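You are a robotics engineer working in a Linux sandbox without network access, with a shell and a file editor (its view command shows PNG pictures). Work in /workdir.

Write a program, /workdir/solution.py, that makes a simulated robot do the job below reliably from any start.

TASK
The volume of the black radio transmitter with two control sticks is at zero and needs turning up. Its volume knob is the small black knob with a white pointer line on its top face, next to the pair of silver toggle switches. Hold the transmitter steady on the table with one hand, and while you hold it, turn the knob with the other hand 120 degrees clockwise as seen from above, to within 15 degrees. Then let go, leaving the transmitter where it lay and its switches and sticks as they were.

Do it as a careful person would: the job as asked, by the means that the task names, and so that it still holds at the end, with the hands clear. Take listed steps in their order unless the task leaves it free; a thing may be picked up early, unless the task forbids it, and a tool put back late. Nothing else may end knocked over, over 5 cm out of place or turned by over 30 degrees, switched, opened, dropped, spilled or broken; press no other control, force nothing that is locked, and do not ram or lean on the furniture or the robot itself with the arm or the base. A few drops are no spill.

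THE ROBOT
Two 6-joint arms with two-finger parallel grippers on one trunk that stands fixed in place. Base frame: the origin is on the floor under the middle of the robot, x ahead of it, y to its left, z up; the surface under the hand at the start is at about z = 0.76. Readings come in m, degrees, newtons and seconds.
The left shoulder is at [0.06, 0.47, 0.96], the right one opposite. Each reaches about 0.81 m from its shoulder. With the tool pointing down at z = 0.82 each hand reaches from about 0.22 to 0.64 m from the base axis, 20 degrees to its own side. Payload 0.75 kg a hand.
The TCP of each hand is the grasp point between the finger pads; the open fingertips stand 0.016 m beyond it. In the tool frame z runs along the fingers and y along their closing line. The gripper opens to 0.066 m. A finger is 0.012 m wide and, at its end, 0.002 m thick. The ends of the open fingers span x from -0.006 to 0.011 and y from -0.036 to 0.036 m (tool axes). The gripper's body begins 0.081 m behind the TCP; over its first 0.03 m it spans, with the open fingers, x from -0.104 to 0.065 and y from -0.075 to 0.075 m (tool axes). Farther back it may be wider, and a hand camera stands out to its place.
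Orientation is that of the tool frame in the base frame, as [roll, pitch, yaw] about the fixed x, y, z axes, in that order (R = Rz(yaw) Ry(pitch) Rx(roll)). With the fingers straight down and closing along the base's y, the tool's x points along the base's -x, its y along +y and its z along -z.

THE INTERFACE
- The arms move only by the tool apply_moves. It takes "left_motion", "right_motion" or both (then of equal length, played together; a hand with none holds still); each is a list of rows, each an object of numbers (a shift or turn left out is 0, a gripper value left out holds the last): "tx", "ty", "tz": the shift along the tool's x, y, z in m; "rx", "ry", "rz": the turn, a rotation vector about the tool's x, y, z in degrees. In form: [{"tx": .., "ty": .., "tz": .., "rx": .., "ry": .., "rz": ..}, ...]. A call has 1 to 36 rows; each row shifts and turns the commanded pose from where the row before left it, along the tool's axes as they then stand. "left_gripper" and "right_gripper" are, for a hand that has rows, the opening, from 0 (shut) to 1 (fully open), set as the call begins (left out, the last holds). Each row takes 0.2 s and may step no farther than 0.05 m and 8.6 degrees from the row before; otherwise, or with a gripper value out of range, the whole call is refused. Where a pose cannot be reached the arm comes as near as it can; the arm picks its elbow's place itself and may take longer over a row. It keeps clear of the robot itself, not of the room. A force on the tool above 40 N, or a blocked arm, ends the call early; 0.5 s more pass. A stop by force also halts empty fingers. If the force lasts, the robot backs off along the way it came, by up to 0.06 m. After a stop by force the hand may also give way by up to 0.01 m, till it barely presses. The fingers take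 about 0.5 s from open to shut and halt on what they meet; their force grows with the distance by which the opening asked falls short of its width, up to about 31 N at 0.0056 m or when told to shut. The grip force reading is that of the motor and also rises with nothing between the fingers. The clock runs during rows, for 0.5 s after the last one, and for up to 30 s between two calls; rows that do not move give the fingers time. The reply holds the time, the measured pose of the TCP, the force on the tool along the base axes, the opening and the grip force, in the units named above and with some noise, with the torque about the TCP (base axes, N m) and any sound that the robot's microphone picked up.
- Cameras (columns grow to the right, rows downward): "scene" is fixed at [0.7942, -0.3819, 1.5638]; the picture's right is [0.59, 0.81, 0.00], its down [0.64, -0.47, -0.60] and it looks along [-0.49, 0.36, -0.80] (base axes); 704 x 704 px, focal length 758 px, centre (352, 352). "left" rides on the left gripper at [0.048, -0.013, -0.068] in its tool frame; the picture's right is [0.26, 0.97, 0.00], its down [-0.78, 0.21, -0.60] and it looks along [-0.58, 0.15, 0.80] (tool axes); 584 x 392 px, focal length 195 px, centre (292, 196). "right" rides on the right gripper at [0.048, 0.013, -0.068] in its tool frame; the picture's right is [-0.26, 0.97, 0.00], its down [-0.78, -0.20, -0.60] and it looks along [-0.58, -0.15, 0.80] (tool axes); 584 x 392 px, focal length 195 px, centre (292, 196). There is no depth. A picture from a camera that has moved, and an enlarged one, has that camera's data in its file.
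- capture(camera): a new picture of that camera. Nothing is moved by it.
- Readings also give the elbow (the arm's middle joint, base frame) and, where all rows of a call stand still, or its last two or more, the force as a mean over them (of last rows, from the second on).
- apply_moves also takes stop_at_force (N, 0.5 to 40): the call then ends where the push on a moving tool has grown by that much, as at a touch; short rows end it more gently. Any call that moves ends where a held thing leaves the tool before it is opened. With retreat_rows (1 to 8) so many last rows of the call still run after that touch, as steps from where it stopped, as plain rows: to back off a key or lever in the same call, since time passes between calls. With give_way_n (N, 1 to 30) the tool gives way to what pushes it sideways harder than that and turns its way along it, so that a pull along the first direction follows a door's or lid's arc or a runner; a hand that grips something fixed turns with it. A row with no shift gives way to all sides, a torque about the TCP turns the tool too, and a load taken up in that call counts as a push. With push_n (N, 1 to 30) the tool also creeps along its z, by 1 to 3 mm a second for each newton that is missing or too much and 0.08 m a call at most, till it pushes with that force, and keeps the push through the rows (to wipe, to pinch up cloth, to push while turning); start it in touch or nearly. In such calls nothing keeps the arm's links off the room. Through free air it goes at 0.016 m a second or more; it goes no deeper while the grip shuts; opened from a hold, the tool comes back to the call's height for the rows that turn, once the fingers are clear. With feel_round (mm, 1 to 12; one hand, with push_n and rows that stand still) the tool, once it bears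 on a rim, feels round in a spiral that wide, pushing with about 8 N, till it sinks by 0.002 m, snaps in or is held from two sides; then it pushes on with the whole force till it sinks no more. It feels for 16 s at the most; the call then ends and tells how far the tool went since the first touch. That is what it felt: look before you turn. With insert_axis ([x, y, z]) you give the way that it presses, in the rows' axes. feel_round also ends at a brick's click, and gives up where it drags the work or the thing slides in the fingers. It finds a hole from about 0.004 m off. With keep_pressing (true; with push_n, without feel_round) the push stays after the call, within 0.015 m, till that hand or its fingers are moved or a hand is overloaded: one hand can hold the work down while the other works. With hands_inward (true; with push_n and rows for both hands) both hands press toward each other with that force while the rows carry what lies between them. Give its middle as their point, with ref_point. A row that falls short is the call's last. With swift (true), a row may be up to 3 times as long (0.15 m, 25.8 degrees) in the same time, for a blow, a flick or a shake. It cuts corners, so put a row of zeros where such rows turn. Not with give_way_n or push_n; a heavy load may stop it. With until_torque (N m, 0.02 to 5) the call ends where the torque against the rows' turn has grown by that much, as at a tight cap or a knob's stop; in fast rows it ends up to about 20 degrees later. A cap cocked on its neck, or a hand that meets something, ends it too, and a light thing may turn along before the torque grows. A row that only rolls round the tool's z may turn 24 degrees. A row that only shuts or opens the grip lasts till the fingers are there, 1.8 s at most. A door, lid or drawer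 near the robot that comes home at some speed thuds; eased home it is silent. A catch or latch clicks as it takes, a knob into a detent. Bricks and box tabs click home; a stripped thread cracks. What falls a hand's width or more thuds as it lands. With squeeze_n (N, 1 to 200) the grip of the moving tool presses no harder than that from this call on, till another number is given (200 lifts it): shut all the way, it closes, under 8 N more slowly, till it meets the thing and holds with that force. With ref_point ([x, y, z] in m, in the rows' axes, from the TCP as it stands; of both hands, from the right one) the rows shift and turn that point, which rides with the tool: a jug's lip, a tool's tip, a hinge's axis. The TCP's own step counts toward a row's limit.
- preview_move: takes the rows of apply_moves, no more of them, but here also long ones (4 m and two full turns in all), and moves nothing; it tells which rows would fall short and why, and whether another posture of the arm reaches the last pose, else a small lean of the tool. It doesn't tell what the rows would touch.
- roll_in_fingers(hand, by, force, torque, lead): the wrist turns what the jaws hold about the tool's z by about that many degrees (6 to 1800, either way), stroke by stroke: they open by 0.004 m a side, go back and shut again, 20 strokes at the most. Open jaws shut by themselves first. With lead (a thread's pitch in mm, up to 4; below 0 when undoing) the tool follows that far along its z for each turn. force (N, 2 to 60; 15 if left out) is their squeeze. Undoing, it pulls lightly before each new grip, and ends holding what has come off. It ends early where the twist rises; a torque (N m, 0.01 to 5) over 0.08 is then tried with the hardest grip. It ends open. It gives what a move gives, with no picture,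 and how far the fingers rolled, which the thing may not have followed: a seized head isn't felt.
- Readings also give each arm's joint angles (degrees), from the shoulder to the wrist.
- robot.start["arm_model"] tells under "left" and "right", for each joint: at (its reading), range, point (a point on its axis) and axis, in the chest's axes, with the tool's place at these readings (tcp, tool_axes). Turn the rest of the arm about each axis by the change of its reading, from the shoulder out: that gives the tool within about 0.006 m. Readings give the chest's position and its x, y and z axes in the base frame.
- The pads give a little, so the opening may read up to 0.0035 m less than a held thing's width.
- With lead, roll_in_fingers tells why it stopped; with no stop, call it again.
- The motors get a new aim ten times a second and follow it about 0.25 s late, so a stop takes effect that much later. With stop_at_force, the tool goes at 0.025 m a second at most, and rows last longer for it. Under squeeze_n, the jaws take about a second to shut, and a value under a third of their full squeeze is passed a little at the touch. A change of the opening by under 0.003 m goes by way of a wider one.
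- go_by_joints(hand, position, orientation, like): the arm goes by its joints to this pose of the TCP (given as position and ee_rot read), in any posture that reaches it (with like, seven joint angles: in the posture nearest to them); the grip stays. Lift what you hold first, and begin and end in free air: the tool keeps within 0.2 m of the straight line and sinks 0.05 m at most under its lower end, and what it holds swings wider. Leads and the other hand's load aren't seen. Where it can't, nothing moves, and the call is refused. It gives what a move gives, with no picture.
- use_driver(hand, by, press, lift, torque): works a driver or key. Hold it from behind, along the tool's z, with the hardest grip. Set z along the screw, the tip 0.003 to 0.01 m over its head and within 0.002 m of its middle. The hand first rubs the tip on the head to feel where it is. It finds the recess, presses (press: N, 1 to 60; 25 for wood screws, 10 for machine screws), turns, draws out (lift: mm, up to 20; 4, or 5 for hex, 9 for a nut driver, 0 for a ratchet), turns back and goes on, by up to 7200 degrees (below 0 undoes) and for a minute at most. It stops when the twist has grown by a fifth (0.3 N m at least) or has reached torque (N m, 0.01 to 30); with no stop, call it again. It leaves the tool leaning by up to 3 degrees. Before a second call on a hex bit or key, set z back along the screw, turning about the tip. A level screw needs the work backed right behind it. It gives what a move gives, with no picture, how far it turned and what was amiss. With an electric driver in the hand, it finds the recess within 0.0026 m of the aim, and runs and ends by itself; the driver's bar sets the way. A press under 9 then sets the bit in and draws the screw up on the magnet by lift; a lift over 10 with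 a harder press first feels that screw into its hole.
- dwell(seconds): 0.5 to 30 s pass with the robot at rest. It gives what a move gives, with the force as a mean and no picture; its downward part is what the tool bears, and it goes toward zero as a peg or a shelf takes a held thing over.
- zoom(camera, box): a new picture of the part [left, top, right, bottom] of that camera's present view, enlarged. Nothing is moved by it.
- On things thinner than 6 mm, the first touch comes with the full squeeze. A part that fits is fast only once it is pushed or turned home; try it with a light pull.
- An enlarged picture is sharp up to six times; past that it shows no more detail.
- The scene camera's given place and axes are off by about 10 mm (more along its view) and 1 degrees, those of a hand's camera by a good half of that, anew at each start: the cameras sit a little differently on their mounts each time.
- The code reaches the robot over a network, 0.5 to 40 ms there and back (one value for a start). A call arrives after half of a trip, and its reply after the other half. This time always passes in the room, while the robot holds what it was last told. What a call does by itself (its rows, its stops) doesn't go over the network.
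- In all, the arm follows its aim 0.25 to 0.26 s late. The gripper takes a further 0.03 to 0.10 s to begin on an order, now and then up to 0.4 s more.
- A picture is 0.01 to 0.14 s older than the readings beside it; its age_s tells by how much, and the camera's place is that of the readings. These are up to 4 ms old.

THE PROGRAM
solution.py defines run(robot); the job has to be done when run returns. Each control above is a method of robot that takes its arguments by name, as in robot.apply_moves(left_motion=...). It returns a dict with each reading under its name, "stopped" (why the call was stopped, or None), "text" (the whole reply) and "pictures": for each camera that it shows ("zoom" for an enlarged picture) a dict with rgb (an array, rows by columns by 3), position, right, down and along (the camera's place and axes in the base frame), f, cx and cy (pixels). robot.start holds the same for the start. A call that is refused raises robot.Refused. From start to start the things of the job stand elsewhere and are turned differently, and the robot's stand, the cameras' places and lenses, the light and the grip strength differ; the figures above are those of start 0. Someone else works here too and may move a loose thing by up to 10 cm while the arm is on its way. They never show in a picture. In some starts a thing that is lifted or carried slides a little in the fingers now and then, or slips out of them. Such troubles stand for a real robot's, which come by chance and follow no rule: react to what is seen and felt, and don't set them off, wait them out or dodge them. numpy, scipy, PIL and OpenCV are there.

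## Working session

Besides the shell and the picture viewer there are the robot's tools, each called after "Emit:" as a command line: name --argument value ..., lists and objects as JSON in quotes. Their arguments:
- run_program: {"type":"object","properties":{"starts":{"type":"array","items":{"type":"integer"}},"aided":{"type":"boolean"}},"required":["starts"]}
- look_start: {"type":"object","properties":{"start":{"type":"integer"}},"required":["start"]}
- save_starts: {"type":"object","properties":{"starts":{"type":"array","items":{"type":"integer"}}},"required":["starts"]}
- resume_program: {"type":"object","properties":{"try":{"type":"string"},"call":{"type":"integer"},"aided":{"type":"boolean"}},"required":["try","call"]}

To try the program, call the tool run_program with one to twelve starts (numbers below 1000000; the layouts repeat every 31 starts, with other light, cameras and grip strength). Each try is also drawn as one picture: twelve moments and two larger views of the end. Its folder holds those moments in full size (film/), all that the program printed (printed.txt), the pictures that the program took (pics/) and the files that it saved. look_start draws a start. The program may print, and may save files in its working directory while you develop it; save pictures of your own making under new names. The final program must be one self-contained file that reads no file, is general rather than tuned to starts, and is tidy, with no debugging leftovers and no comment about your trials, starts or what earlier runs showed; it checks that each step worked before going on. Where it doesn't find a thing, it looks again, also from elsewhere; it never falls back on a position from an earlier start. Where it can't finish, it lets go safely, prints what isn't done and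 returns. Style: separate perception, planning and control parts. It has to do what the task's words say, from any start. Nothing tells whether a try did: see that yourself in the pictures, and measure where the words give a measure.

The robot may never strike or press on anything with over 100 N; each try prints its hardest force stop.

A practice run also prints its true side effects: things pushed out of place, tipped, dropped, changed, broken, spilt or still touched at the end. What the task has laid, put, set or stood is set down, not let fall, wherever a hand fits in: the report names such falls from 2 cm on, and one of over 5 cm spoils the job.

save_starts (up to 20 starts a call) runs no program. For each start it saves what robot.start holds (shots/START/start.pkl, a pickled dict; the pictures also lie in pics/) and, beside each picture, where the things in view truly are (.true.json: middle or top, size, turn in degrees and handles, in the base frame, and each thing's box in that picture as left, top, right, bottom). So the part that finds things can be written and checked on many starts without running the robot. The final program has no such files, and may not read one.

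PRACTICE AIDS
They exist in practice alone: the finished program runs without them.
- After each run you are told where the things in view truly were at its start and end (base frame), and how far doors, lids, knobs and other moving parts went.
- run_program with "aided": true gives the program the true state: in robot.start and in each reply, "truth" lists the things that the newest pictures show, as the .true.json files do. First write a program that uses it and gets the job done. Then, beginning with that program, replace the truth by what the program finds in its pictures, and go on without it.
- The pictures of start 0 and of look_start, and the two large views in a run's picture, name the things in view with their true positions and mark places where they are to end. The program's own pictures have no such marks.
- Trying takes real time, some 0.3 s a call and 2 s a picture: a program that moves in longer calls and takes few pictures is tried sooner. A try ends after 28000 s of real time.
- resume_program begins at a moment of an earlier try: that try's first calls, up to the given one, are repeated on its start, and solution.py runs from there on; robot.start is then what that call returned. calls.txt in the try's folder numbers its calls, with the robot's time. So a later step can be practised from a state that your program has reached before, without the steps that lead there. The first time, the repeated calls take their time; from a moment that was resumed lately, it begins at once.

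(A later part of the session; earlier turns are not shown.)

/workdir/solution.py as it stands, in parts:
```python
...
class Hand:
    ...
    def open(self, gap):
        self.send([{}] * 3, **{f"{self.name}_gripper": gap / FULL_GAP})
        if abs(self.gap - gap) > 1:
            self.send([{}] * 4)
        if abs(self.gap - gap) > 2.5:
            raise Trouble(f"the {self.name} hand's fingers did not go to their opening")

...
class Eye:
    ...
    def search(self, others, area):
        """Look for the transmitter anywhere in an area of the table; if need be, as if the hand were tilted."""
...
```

Emit:
run_program --starts '[5018,5015,5024]'

```text
start 5018: the program ran to its end; ended at 121 s after 74 calls; force stops 0; side effects: none; picture: runs/043_start5018/film.png
truly, at the start (base frame, m): radio transmitter middle [0.586, -0.028, 0.786], turned 92.0 degrees; transmitter volume knob middle [0.511, -0.075, 0.815], turned to 0.0 degrees (shut 0.0, open 240.0); transmitter backlight switch middle [0.514, 0.028, 0.82], turned to -22.0 degrees (shut -22.0, open 22.0); transmitter arm switch middle [0.504, -0.09, 0.82], turned to -22.0 degrees (shut -22.0, open 22.0); transmitter mode switch middle [0.521, -0.095, 0.82], turned to -22.0 degrees (shut -22.0, open 22.0); pitch stick middle [0.559, 0.031, 0.83], turned to 0.0 degrees (shut 0.0, open 25.0); roll gimbal middle [0.559, 0.031, 0.811], turned to -0.0 degrees (shut 0.0, open 25.0); throttle stick middle [0.572, -0.087, 0.828], turned to -25.0 degrees (shut -25.0, open 25.0); yaw gimbal middle [0.563, -0.087, 0.811], turned to 0.0 degrees (shut 0.0, open 25.0); transmitter power button middle [0.609, -0.008, 0.816], slid to -0.0 (shut 0.0, open 0.001); transmitter bind button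 middle [0.609, -0.022, 0.816], slid to -0.0 (shut 0.0, open 0.001); transmitter beeper button middle [0.61, -0.036, 0.816], slid to -0.0 (shut 0.0, open 0.001); transmitter calibrate button middle [0.611, -0.049, 0.816], slid to -0.0 (shut 0.0, open 0.001)
truly, at the end (base frame, m): radio transmitter middle [0.585, -0.026, 0.786], turned 94.0 degrees; transmitter volume knob middle [0.511, -0.076, 0.815], turned to 120.4 degrees (shut 0.0, open 240.0); front right motor middle [0.737, 0.277, 0.97], turned to -0.0 degrees (shut 0.0, open 360.0); transmitter mode switch middle [0.521, -0.096, 0.82], turned to -22.0 degrees (shut -22.0, open 22.0); transmitter arm switch middle [0.505, -0.091, 0.82], turned to -22.0 degrees (shut -22.0, open 22.0); throttle stick middle [0.573, -0.085, 0.828], turned to -25.0 degrees (shut -25.0, open 25.0); pitch stick middle [0.555, 0.032, 0.83], turned to -0.0 degrees (shut 0.0, open 25.0); transmitter backlight switch middle [0.51, 0.027, 0.82], turned to -22.0 degrees (shut -22.0, open 22.0); yaw gimbal middle [0.564, -0.086, 0.811], turned to 0.0 degrees (shut 0.0, open 25.0); roll gimbal middle [0.555, 0.032, 0.811], turned to -0.0 degrees (shut 0.0, open 25.0); transmitter calibrate button middle [0.609, -0.047, 0.816], slid to -0.0 (shut 0.0, open 0.001); transmitter power button middle [0.606, -0.005, 0.816], slid to -0.0 (shut 0.0, open 0.001); transmitter beeper button middle [0.608, -0.033, 0.816], slid to -0.0 (shut 0.0, open 0.001); transmitter bind button middle [0.607, -0.019, 0.816], slid to -0.0 (shut 0.0, open 0.001); camera power button middle [0.731, 0.473, 0.906], slid to -0.0 (shut 0.0, open 0.001); second goggles side strap middle [0.647, 0.461, 0.777]
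truly, parts that move: transmitter volume knob turns from 0 (shut) to 240 (open) degrees: 0 at the start, 0 to 120.4 on the way, 120.4 at the end; transmitter backlight switch turns from -22 (shut) to 22 (open) degrees: -22 at the start, -22 to -22 on the way, -22 at the end; transmitter arm switch turns from -22 (shut) to 22 (open) degrees: -22 at the start, -22 to -22 on the way, -22 at the end; transmitter mode switch turns from -22 (shut) to 22 (open) degrees: -22 at the start, -22 to -22 on the way, -22 at the end; pitch stick turns from 0 (shut) to 25 (open) degrees: 0 at the start, 0 to 0 on the way, -0 at the end; roll gimbal turns from 0 (shut) to 25 (open) degrees: -0 at the start, -0 to -0 on the way, -0 at the end; throttle stick turns from -25 (shut) to 25 (open) degrees: -25 at the start, -25 to -25 on the way, -25 at the end; yaw gimbal turns from 0 (shut) to 25 (open) degrees: 0 at the start, 0 to 0 on the way, 0 at the end
Done: the knob is turned 120 degrees clockwise and the hands are clear.

start 5015: the program ran to its end; ended at 127 s after 83 calls; force stops 0; side effects: none; picture: runs/043_start5015/film.png
truly, at the start (base frame, m): radio transmitter middle [0.571, -0.027, 0.786], turned 19.0 degrees; transmitter volume knob middle [0.505, 0.031, 0.815], turned to 0.0 degrees (shut 0.0, open 240.0); transmitter arm switch middle [0.489, 0.033, 0.82], turned to -22.0 degrees (shut -22.0, open 22.0); transmitter mode switch middle [0.488, 0.016, 0.82], turned to -22.0 degrees (shut -22.0, open 22.0); throttle stick middle [0.511, -0.031, 0.828], turned to -25.0 degrees (shut -25.0, open 25.0); yaw gimbal middle [0.508, -0.022, 0.811], turned to 0.0 degrees (shut 0.0, open 25.0); transmitter calibrate button middle [0.558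, -0.057, 0.816], slid to -0.0 (shut 0.0, open 0.001); transmitter backlight switch middle [0.604, 0.058, 0.82], turned to -22.0 degrees (shut -22.0, open 22.0); transmitter beeper button middle [0.571, -0.052, 0.816], slid to -0.0 (shut 0.0, open 0.001); transmitter bind button middle [0.584, -0.048, 0.816], slid to -0.0 (shut 0.0, open 0.001); pitch stick middle [0.62, 0.016, 0.83], turned to 0.0 degrees (shut 0.0, open 25.0); transmitter power button middle [0.597, -0.043, 0.816], slid to -0.0 (shut 0.0, open 0.001); roll gimbal middle [0.62, 0.016, 0.811], turned to -0.0 degrees (shut 0.0, open 25.0)
truly, at the end (base frame, m): radio transmitter middle [0.57, -0.025, 0.786], turned 20.0 degrees; transmitter volume knob middle [0.502, 0.032, 0.815], turned to 122.2 degrees (shut 0.0, open 240.0); transmitter arm switch middle [0.486, 0.034, 0.82], turned to -22.0 degrees (shut -22.0, open 22.0); transmitter backlight switch middle [0.6, 0.061, 0.82], turned to -22.0 degrees (shut -22.0, open 22.0); transmitter mode switch middle [0.485, 0.017, 0.82], turned to -21.9 degrees (shut -22.0, open 22.0); front right motor middle [0.737, 0.377, 0.97], turned to -0.0 degrees (shut 0.0, open 360.0); transmitter calibrate button middle [0.556, -0.055, 0.816], slid to -0.0 (shut 0.0, open 0.001); throttle stick middle [0.509, -0.03, 0.828], turned to -25.0 degrees (shut -25.0, open 25.0); transmitter beeper button middle [0.569, -0.05, 0.816], slid to -0.0 (shut 0.0, open 0.001); pitch stick middle [0.617, 0.019, 0.83], turned to -0.0 degrees (shut 0.0, open 25.0); transmitter bind button middle [0.582, -0.046, 0.816], slid to -0.0 (shut 0.0, open 0.001); yaw gimbal middle [0.506, -0.021, 0.811], turned to -0.0 degrees (shut 0.0, open 25.0); blue battery plug middle [0.538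, -0.434, 0.764], turned -6.0 degrees; transmitter power button middle [0.595, -0.041, 0.816], slid to -0.0 (shut 0.0, open 0.001); roll gimbal middle [0.617, 0.019, 0.811], turned to -0.0 degrees (shut 0.0, open 25.0); blue flight battery middle [0.575, -0.49, 0.777], turned -96.0 degrees
truly, parts that move: transmitter volume knob turns from 0 (shut) to 240 (open) degrees: 0 at the start, 0 to 122.2 on the way, 122.2 at the end; transmitter arm switch turns from -22 (shut) to 22 (open) degrees: -22 at the start, -22 to -22 on the way, -22 at the end; transmitter mode switch turns from -22 (shut) to 22 (open) degrees: -22 at the start, -22 to -21.6 on the way, -21.9 at the end; throttle stick turns from -25 (shut) to 25 (open) degrees: -25 at the start, -25 to -25 on the way, -25 at the end; yaw gimbal turns from 0 (shut) to 25 (open) degrees: 0 at the start, 0 to 0 on the way, -0 at the end; transmitter calibrate button slides from 0 (shut) to 1 (open) mm: -0 at the start, -0 to -0 on the way, -0 at the end; transmitter backlight switch turns from -22 (shut) to 22 (open) degrees: -22 at the start, -22 to -22 on the way, -22 at the end; transmitter beeper button slides from 0 (shut) to 1 (open) mm: -0 at the start, -0 to -0 on the way, -0 at the end
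Done: the knob is turned 123 degrees clockwise and the hands are clear.

start 5024: the program ran to its end; ended at 123 s after 76 calls; force stops 0; side effects: none; picture: runs/043_start5024/film.png
truly, at the start (base frame, m): radio transmitter middle [0.396, 0.054, 0.786], turned 115.0 degrees; transmitter volume knob middle [0.346, -0.019, 0.815], turned to 0.0 degrees (shut 0.0, open 240.0); pitch stick middle [0.348, 0.098, 0.83], turned to 0.0 degrees (shut 0.0, open 25.0); transmitter backlight switch middle [0.308, 0.077, 0.82], turned to -22.0 degrees (shut -22.0, open 22.0); roll gimbal middle [0.348, 0.098, 0.811], turned to -0.0 degrees (shut 0.0, open 25.0); transmitter arm switch middle [0.345, -0.035, 0.82], turned to -22.0 degrees (shut -22.0, open 22.0); transmitter mode switch middle [0.362, -0.034, 0.82], turned to -22.0 degrees (shut -22.0, open 22.0); transmitter power button middle [0.409, 0.081, 0.816], slid to -0.0 (shut 0.0, open 0.001); transmitter bind button middle [0.415, 0.069, 0.816], slid to -0.0 (shut 0.0, open 0.001); transmitter beeper button middle [0.421, 0.056, 0.816], slid to -0.0 (shut 0.0, open 0.001); throttle stick middle [0.407, -0.006, 0.828], turned to -25.0 degrees (shut -25.0, open 25.0); transmitter calibrate button middle [0.427, 0.044, 0.816], slid to -0.0 (shut 0.0, open 0.001); yaw gimbal middle [0.398, -0.01, 0.811], turned to 0.0 degrees (shut 0.0, open 25.0); blue flight battery middle [0.575, -0.39, 0.777], turned -96.0 degrees
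truly, at the end (base frame, m): radio transmitter middle [0.393, 0.054, 0.786], turned 113.0 degrees; transmitter volume knob middle [0.339, -0.016, 0.815], turned to 120.6 degrees (shut 0.0, open 240.0); transmitter mode switch middle [0.355, -0.032, 0.82], turned to -22.0 degrees (shut -22.0, open 22.0); transmitter arm switch middle [0.338, -0.032, 0.82], turned to -22.0 degrees (shut -22.0, open 22.0); throttle stick middle [0.4, -0.006, 0.828], turned to -25.0 degrees (shut -25.0, open 25.0); pitch stick middle [0.346, 0.1, 0.83], turned to -0.0 degrees (shut 0.0, open 25.0); yaw gimbal middle [0.392, -0.009, 0.811], turned to 0.0 degrees (shut 0.0, open 25.0); roll gimbal middle [0.346, 0.1, 0.811], turned to 0.0 degrees (shut 0.0, open 25.0); transmitter backlight switch middle [0.305, 0.081, 0.82], turned to -22.0 degrees (shut -22.0, open 22.0); transmitter power button middle [0.407, 0.081, 0.816], slid to -0.0 (shut 0.0, open 0.001); transmitter bind button middle [0.412, 0.068, 0.816], slid to -0.0 (shut 0.0, open 0.001); transmitter calibrate button middle [0.423, 0.043, 0.816], slid to -0.0 (shut 0.0, open 0.001); transmitter beeper button middle [0.417, 0.055, 0.816], slid to -0.0 (shut 0.0, open 0.001); blue battery plug middle [0.538, -0.334, 0.764], turned -6.0 degrees; blue flight battery middle [0.575, -0.39, 0.777], turned -96.0 degrees; blue battery minus lead middle [0.538, -0.433, 0.764]
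truly, parts that move: transmitter volume knob turns from 0 (shut) to 240 (open) degrees: 0 at the start, 0 to 120.6 on the way, 120.6 at the end; pitch stick turns from 0 (shut) to 25 (open) degrees: 0 at the start, 0 to 0 on the way, -0 at the end; transmitter backlight switch turns from -22 (shut) to 22 (open) degrees: -22 at the start, -22 to -22 on the way, -22 at the end; roll gimbal turns from 0 (shut) to 25 (open) degrees: -0 at the start, -0 to -0 on the way, 0 at the end; transmitter arm switch turns from -22 (shut) to 22 (open) degrees: -22 at the start, -22 to -22 on the way, -22 at the end; transmitter mode switch turns from -22 (shut) to 22 (open) degrees: -22 at the start, -22 to -22 on the way, -22 at the end; transmitter power button slides from 0 (shut) to 1 (open) mm: -0 at the start, -0 to -0 on the way, -0 at the end; transmitter bind button slides from 0 (shut) to 1 (open) mm: -0 at the start, -0 to -0 on the way, -0 at the end
Done: the knob is turned 120 degrees clockwise and the hands are clear.
```

```bash
cd /workdir && cp final_v1.py solution.py && python - <<'E'
import re
for s in (5018,5015,5024):
    L=open(f'runs/043_start{s}/log.txt').read().splitlines()
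    k=[i for i,l in enumerate(L) if l.startswith('PLAN')][0]
    print(s,L[k]); h=L[k].split()[2][0]
    for l in L[k+1:]:
        p=l.split('|'); mine=p[1] if h=='l' else p[2]; oth=p[2] if h=='l' else p[1]
        if s!=5018 and not re.search('roll|bear|shut',p[0]): continue
        mine=mine.replace(', ',' '); oth=oth.replace(', ',' ')
        print(p[0][:24].ljust(24),mine if s==5018 else re.sub(r'\] \[.*?\]',']',mine),'|',re.sub(r'\] \[.*?\]',']',oth))
E
```

```text
5018 PLAN right left width 0.0 tip [ 75. -30.  -7.] lean 40.00000000000001 stroke lean 7.999999999999981
  26.3 open take_hold     l [519.2 224.1 1023.6] [19.5 27.3 0.0 61.5 23.4 84.1 18.6] F[-8.8 3.0 -2.2] g16  |  r [519.3 -258.1 1024.8] F[-5.1 -1.0 -1.3] g66 
  32.3 travel take_hold   l [591.4 78.1 959.6] [33.2 42.2 0.0 52.2 13.8 50.7 168.4] F[9.8 -6.0 3.1] g16  |  r [519.6 -258.1 1024.4] F[-6.1 -1.1 0.4] g66 
  37.1 glide take_hold    l [589.8 75.3 878.1] [33.1 46.0 0.0 61.6 19.7 37.6 161.4] F[-15.0 8.3 -2.6] g16  |  r [519.6 -258.2 1023.8] F[-3.6 -1.5 0.2] g66 
  39.4 glide take_hold    l [597.5 66.3 844.5] [33.4 51.0 0.0 58.9 21.3 34.7 159.9] F[-13.7 8.6 -2.1] g16  |  r [519.7 -258.2 1023.7] F[-4.7 -0.8 -0.6] g66 
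  40.9 open take_hold     l [599.3 65.8 845.7] [33.4 51.0 0.0 58.9 21.3 34.0 159.9] F[13.0 -8.5 -0.9] g0  |  r [519.7 -258.2 1023.5] F[-3.9 -0.6 0.1] g66 
  43.0 glide settle       l [605.0 57.4 820.4] [33.8 55.7 0.0 54.7 21.3 33.7 160.3] F[-7.8 4.4 -0.2] g0  |  r [519.8 -258.2 1023.4] F[-3.2 -0.9 0.3] g66 
  44.5 glide bear_down    l [605.6 58.4 815.1] [33.7 56.2 0.0 54.7 21.0 33.3 160.5] F[-3.5 3.6 1.3] g0  |  r [519.8 -258.2 1023.3] F[-3.3 -1.5 1.3] g66 
  46.6 glide bear_down    l [607.9 57.7 814.3] [33.7 56.6 0.0 54.2 21.1 32.9 160.4] F[-3.4 2.8 6.9] g0  |  r [519.7 -258.0 1023.5] F[-3.9 -0.5 0.6] g66 
  48.1 open reach_knob    l [608.0 57.8 814.3] [33.7 56.6 0.0 54.2 21.0 32.9 160.6] F[-3.0 3.4 5.9] g0  |  r [519.7 -257.7 1023.5] F[-2.3 0.0 0.6] g16 
  53.0 travel reach_knob  l [608.2 57.8 814.2] [33.7 56.7 0.0 54.1 21.0 32.8 160.6] F[-1.3 1.6 5.9] g0  |  r [493.4 -87.5 925.7] F[-4.1 -5.2 -3.3] g16 
  58.3 glide reach_knob   l [608.3 57.8 814.2] [33.7 56.7 0.0 54.1 21.0 32.8 160.6] F[0.2 0.7 6.7] g0  |  r [506.8 -72.9 851.1] F[13.3 13.6 0.6] g16 
  60.5 glide reach_knob   l [608.3 57.8 814.2] [33.7 56.7 0.0 54.1 21.0 32.8 160.6] F[-1.2 1.1 6.0] g0  |  r [507.6 -73.4 840.3] F[3.2 3.7 -0.3] g16 
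  62.5 glide reach_knob   l [608.4 57.8 814.1] [33.7 56.7 0.0 54.1 21.0 32.8 160.6] F[-1.4 1.1 5.3] g0  |  r [508.7 -74.0 828.5] F[-11.6 -12.2 -3.1] g16 
  64.4 glide settle       l [608.4 57.8 814.1] [33.7 56.7 0.0 54.1 21.0 32.8 160.6] F[-0.5 0.7 5.7] g0  |  r [509.7 -72.3 829.4] F[11.2 10.4 -0.2] g16 
  65.9 roll turn_knob     l [608.4 57.8 814.1] [33.7 56.7 0.0 54.1 21.0 32.8 160.6] F[0.0 0.0 5.3] g0  |  r [509.0 -72.9 829.4] F[-7.1 -7.6 -1.8] g16 
  68.3 shut turn_knob     l [608.4 57.8 814.0] [33.7 56.7 0.0 54.1 20.9 32.8 160.6] F[0.6 -0.2 4.6] g0  |  r [509.7 -73.0 829.8] F[18.1 17.0 2.8] g10 
  69.0 shut turn_knob     l [608.4 57.8 814.0] [33.7 56.7 0.0 54.1 20.9 32.8 160.6] F[1.0 0.0 5.5] g0  |  r [509.6 -73.0 829.8] F[16.9 16.0 3.3] g10 
  70.4 roll turn_knob     l [608.4 57.8 813.9] [33.7 56.7 0.0 54.1 20.9 32.8 160.6] F[0.8 1.3 5.2] g0  |  r [508.9 -73.0 829.9] F[-5.6 -5.1 -0.1] g10 
  71.7 open turn_knob     l [608.4 57.8 813.9] [33.7 56.7 0.0 54.1 20.9 32.8 160.6] F[0.7 0.8 6.6] g0  |  r [509.1 -72.9 830.2] F[-11.5 -10.2 -1.3] g16 
  73.5 roll turn_knob     l [608.4 57.8 813.9] [33.7 56.7 0.0 54.1 20.9 32.8 160.6] F[-1.1 0.1 4.4] g0  |  r [509.9 -73.3 830.8] F[-5.4 -4.9 -1.0] g16 
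  75.7 shut turn_knob     l [608.4 57.8 813.8] [33.7 56.7 0.0 54.1 20.9 32.8 160.6] F[1.1 0.6 5.0] g0  |  r [510.0 -72.9 830.7] F[17.0 15.8 4.2] g10 
  76.4 shut turn_knob     l [608.4 57.8 813.8] [33.7 56.7 0.0 54.1 20.9 32.8 160.6] F[1.1 0.1 5.0] g0  |  r [510.0 -72.9 830.7] F[15.3 15.8 4.1] g10 
  77.8 roll turn_knob     l [608.4 57.8 813.8] [33.7 56.7 0.0 54.1 20.9 32.8 160.6] F[0.2 0.5 6.4] g0  |  r [509.5 -72.8 830.8] F[4.5 3.4 0.2] g10 
  78.9 open turn_knob     l [608.4 57.8 813.8] [33.7 56.7 0.0 54.1 20.9 32.8 160.6] F[1.0 -0.5 5.1] g0  |  r [509.5 -72.8 830.8] F[6.4 5.8 -0.3] g15 
  80.9 roll turn_knob     l [608.4 57.8 813.8] [33.7 56.8 0.0 54.1 20.9 32.8 160.6] F[1.1 -0.1 5.0] g0  |  r [509.8 -72.5 830.6] F[-3.3 -2.5 -1.2] g15 
  83.2 shut turn_knob     l [608.2 57.7 814.0] [33.7 56.8 0.0 54.1 20.9 32.8 160.6] F[1.4 -0.4 6.5] g0  |  r [509.2 -72.7 831.2] F[-13.8 -13.4 -0.6] g10 
  84.0 shut turn_knob     l [608.2 57.7 814.0] [33.7 56.8 0.0 54.1 20.9 32.8 160.6] F[1.5 -0.2 5.9] g0  |  r [509.2 -72.7 831.3] F[-13.2 -11.7 0.2] g10 
  85.4 roll turn_knob     l [608.1 57.8 813.7] [33.7 56.8 0.0 54.1 20.9 32.8 160.6] F[0.0 0.2 5.7] g0  |  r [509.7 -72.6 831.0] F[3.9 6.1 1.8] g10 
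  86.7 open turn_knob     l [608.1 57.7 813.7] [33.7 56.8 0.0 54.1 20.9 32.8 160.6] F[0.4 -0.2 6.3] g0  |  r [510.1 -71.9 832.1] F[7.8 8.1 1.6] g16 
  88.5 roll turn_knob     l [608.1 57.7 813.7] [33.7 56.8 0.0 54.1 20.9 32.8 160.6] F[0.8 -0.6 5.7] g0  |  r [510.1 -72.8 830.8] F[5.2 5.8 0.6] g16 
  90.7 shut turn_knob     l [607.9 57.9 812.9] [33.7 56.8 0.0 54.1 20.9 32.9 160.6] F[0.5 -0.2 5.4] g0  |  r [509.1 -73.6 830.9] F[-19.5 -17.5 -0.1] g10 
  91.4 shut turn_knob     l [607.9 57.9 812.8] [33.7 56.8 0.0 54.1 20.9 32.9 160.6] F[0.4 -0.3 5.3] g0  |  r [509.1 -73.6 830.9] F[-17.4 -16.0 -0.1] g10 
  92.8 roll turn_knob     l [607.8 58.0 812.6] [33.7 56.8 0.0 54.1 20.9 32.9 160.6] F[1.2 -1.3 5.1] g0  |  r [509.1 -73.2 830.7] F[-17.7 -17.1 -0.2] g10 
  94.1 open turn_knob     l [607.8 58.0 812.6] [33.7 56.8 0.0 54.1 20.9 32.9 160.6] F[-0.1 0.2 5.4] g0  |  r [509.4 -72.9 831.2] F[2.2 2.1 1.2] g16 
  96.3 glide turn_knob    l [607.8 57.9 812.5] [33.7 56.8 0.0 54.1 20.9 32.9 160.6] F[0.8 -1.0 4.8] g0  |  r [505.1 -73.1 849.5] F[10.1 9.6 0.6] g16 
  98.1 glide withdraw     l [607.8 57.9 812.5] [33.7 56.8 0.0 54.1 20.9 32.8 160.6] F[1.0 0.6 4.4] g0  |  r [506.1 -72.2 849.4] F[11.9 12.1 0.6] g16 
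  99.2 open withdraw      l [607.8 57.8 812.5] [33.7 56.8 0.0 54.1 20.9 32.8 160.6] F[1.2 -0.5 4.7] g0  |  r [505.9 -72.4 848.9] F[12.6 11.4 1.1] g16 
 101.0 glide withdraw     l [607.7 57.8 812.4] [33.7 56.8 0.0 54.1 20.9 32.8 160.6] F[1.2 -0.6 4.7] g0  |  r [502.0 -71.8 867.2] F[10.9 11.7 -0.3] g16 
 102.9 travel withdraw    l [607.7 57.7 812.4] [33.7 56.8 0.0 54.1 20.9 32.8 160.6] F[0.3 0.5 5.1] g0  |  r [493.5 -87.1 917.1] F[1.1 -0.5 -5.1] g16 
 107.8 travel withdraw    l [607.5 57.6 812.4] [33.8 56.9 0.0 54.1 20.9 32.8 160.6] F[0.7 -1.4 5.3] g0  |  r [520.0 -258.9 1026.9] F[9.7 2.6 4.0] g16 
 109.2 glide withdraw     l [608.0 57.9 812.4] [33.8 56.9 0.0 54.1 20.5 32.7 160.7] F[-1.4 1.6 -0.8] g0  |  r [520.0 -258.9 1026.8] F[8.2 1.4 2.0] g16 
 110.3 open withdraw      l [608.0 57.9 812.5] [33.8 56.9 0.0 54.1 20.5 32.7 160.7] F[-1.4 1.7 0.6] g0  |  r [520.0 -258.9 1026.8] F[6.4 0.6 2.5] g16 
 112.9 glide withdraw     l [598.9 71.4 856.7] [33.2 49.1 0.0 60.6 20.5 34.0 160.5] F[16.7 -10.1 0.0] g0  |  r [519.9 -258.9 1026.8] F[6.4 1.8 2.7] g16 
 115.0 travel withdraw    l [588.9 78.4 956.6] [33.3 41.8 0.0 53.3 13.8 50.2 168.2] F[5.4 -4.2 1.1] g0  |  r [519.9 -258.8 1026.8] F[5.7 1.7 1.3] g16 
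 120.9 travel withdraw    l [520.7 225.0 1024.7] [19.4 27.3 0.0 61.2 23.0 84.1 18.9] F[9.7 -3.2 3.5] g0  |  r [519.8 -258.8 1027.0] F[3.6 1.0 0.4] g16 
5015 PLAN left right width 29.0 tip [-88. -63. -41.] lean 0.0 stroke lean 15.999999999999995
  42.9 shut take_hold     r [506.8 -113.5 790.0] F[0.0 0.5 0.6] g26  |  l [488.9 223.5 1024.2] F[-3.4 1.8 0.9] g66 
  43.6 shut take_hold     r [506.8 -113.5 790.0] F[-0.1 1.2 -0.3] g26  |  l [488.8 223.6 1024.1] F[-2.6 0.6 0.5] g66 
  45.0 glide bear_down    r [506.7 -113.6 790.5] F[-21.5 -17.1 0.0] g26  |  l [488.8 223.6 1024.0] F[-2.9 0.4 0.3] g66 
  68.1 roll turn_knob     r [507.6 -113.4 790.0] F[-5.7 -4.2 1.2] g26  |  l [502.1 36.1 834.0] F[-9.0 7.9 -1.5] g16 
  70.3 shut turn_knob     r [507.4 -113.2 790.1] F[-5.3 -4.3 1.0] g26  |  l [502.0 35.1 834.3] F[-4.5 4.3 -0.3] g10 
  71.0 shut turn_knob     r [507.4 -113.2 790.1] F[-3.6 -2.8 0.9] g26  |  l [502.0 35.2 834.3] F[-4.4 5.2 0.7] g10 
  72.3 roll turn_knob     r [507.8 -113.6 790.0] F[-3.3 -4.1 0.0] g26  |  l [502.4 35.3 834.4] F[14.1 -12.4 5.2] g10 
  75.4 roll turn_knob     r [507.9 -113.7 790.0] F[-3.4 -2.7 1.3] g26  |  l [502.5 34.6 834.1] F[5.4 -4.3 -0.6] g16 
  77.6 shut turn_knob     r [507.8 -113.6 790.0] F[-2.1 -2.6 1.8] g26  |  l [502.2 34.6 834.1] F[-4.6 5.6 0.1] g10 
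  78.4 shut turn_knob     r [507.8 -113.5 790.1] F[-1.9 -1.4 1.8] g26  |  l [502.1 34.7 834.1] F[-5.6 4.3 0.2] g10 
  79.7 roll turn_knob     r [507.7 -113.5 790.0] F[-2.9 -2.7 2.1] g26  |  l [502.1 35.0 834.1] F[-1.2 1.0 -0.6] g10 
  82.6 roll turn_knob     r [507.7 -113.4 790.0] F[-0.7 -1.6 1.4] g26  |  l [502.6 34.5 834.4] F[11.4 -9.7 1.0] g15 
  86.5 shut turn_knob     r [507.4 -112.9 790.0] F[-1.7 -1.0 1.0] g26  |  l [500.8 35.1 833.8] F[-4.5 3.1 -0.2] g10 
  87.2 shut turn_knob     r [507.4 -112.9 790.0] F[-0.4 -1.3 1.7] g26  |  l [500.8 35.1 833.8] F[-3.0 3.5 0.5] g10 
  88.6 roll turn_knob     r [507.5 -113.0 790.0] F[-1.3 -1.2 2.0] g26  |  l [501.1 35.5 833.9] F[2.3 -3.6 1.0] g10 
  91.5 roll turn_knob     r [507.5 -113.0 790.0] F[-1.4 -0.2 1.4] g26  |  l [501.9 35.1 832.9] F[14.3 -12.4 0.3] g15 
  95.5 shut turn_knob     r [506.8 -112.2 790.0] F[3.8 3.1 2.7] g26  |  l [499.9 35.8 832.2] F[-12.0 8.6 -0.3] g11 
  96.3 shut turn_knob     r [506.7 -112.1 790.0] F[4.2 4.3 1.7] g26  |  l [499.7 35.9 832.2] F[-10.6 8.3 -0.8] g11 
  97.6 roll turn_knob     r [506.8 -112.2 789.9] F[3.8 3.6 2.1] g26  |  l [500.2 36.2 832.3] F[7.2 -6.0 2.0] g10 
5024 PLAN right left width 29.0 tip [ 88. -63. -41.] lean 0.0 stroke lean 0.0
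  50.0 shut take_hold     l [412.5 161.8 793.3] F[-2.1 1.7 -0.5] g26  |  r [351.1 -188.0 1020.6] F[4.1 2.8 -0.8] g66 
  50.7 shut take_hold     l [412.6 161.8 793.3] F[-1.4 0.6 -0.5] g26  |  r [351.1 -188.0 1020.7] F[3.6 2.9 -1.1] g66 
  52.0 glide bear_down    l [412.8 161.7 793.2] F[-3.8 4.1 -0.1] g26  |  r [351.1 -188.0 1020.8] F[3.5 2.6 -1.9] g66 
  69.0 roll turn_knob     l [412.9 161.6 793.2] F[-0.7 2.4 1.5] g26  |  r [340.6 -19.5 833.8] F[-5.3 -7.2 -2.1] g16 
  73.2 shut turn_knob     l [412.7 161.3 793.2] F[-0.3 1.2 0.5] g26  |  r [339.3 -21.0 831.1] F[10.8 16.1 3.1] g10 
  74.0 shut turn_knob     l [412.7 161.3 793.2] F[-1.8 1.4 1.2] g26  |  r [339.3 -21.0 831.1] F[10.3 16.7 3.0] g10 
  75.3 roll turn_knob     l [412.9 161.6 793.2] F[-0.9 1.5 0.4] g26  |  r [338.6 -21.0 831.0] F[-7.4 -11.2 -0.4] g10 
  78.3 roll turn_knob     l [412.9 161.5 793.2] F[-0.5 1.7 0.2] g26  |  r [340.1 -20.3 831.9] F[6.6 11.6 1.3] g15 
  80.7 shut turn_knob     l [413.0 161.7 793.2] F[-0.1 0.8 1.3] g26  |  r [340.1 -20.5 832.0] F[-3.6 -3.2 -1.1] g10 
  81.5 shut turn_knob     l [413.0 161.7 793.2] F[-0.4 1.1 0.6] g26  |  r [340.1 -20.5 832.0] F[-2.5 -2.3 -0.1] g10 
  82.8 roll turn_knob     l [413.0 161.8 793.3] F[0.4 0.5 1.2] g26  |  r [339.8 -20.6 832.0] F[-1.1 -0.7 -0.4] g10 
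  86.1 roll turn_knob     l [413.0 161.8 793.3] F[-0.1 0.9 1.4] g26  |  r [340.7 -20.4 832.5] F[7.2 11.7 0.7] g15 
  88.5 shut turn_knob     l [413.2 161.9 793.3] F[-0.2 1.4 0.4] g26  |  r [340.5 -20.5 832.5] F[0.4 2.5 -0.2] g9 
  89.3 shut turn_knob     l [413.1 161.9 793.3] F[-0.4 0.7 0.6] g26  |  r [340.5 -20.5 832.5] F[1.8 2.8 0.6] g9 
  90.6 roll turn_knob     l [413.2 162.0 793.3] F[0.0 2.0 0.7] g26  |  r [340.1 -20.6 832.8] F[1.9 2.5 0.9] g9 
  93.8 roll turn_knob     l [413.2 161.9 793.3] F[-0.2 0.5 1.3] g26  |  r [340.6 -20.0 832.9] F[9.2 14.9 1.9] g15 
  96.4 shut turn_knob     l [413.1 161.9 793.3] F[0.0 1.0 0.1] g26  |  r [340.4 -20.4 832.5] F[1.1 1.6 -0.2] g10 
  97.2 shut turn_knob     l [413.1 161.9 793.3] F[0.5 0.2 0.2] g26  |  r [340.4 -20.4 832.5] F[1.1 2.0 -0.7] g10 
  98.5 roll turn_knob     l [413.1 161.9 793.3] F[0.2 1.0 0.1] g26  |  r [340.0 -20.5 832.5] F[-1.3 -1.5 0.0] g10 
```

```bash
cd /workdir && cmp solution.py final_v1.py && echo "final restored" && python -c "print([(s,s%31) for s in (7002,7010,7003,7030,7033,7061,7064,7046,7048,7077,7005,7036)])" && ls runs | grep -c 'start70[0-9][0-9]$'; grep -n "BARE_SPOTS =" -B1 -A3 solution.py
```

```text
final restored
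[(7002, 27), (7010, 4), (7003, 28), (7030, 24), (7033, 27), (7061, 24), (7064, 27), (7046, 9), (7048, 11), (7077, 9), (7005, 30), (7036, 30)]
0
101-# Spots without controls that lie over the transmitter's feet; pressed farther out, it would tip.
102:BARE_SPOTS = np.array([(20, 61, 4.5), (77, -30, -8), (-77, -30, -8), (85.5, -50, -16.5), (-85.5, -50, -16.5)])
103-
104-FULL_GAP = 66.0
105-TIP_Z = 16.0                            # the fingertips, in the tool frame
```

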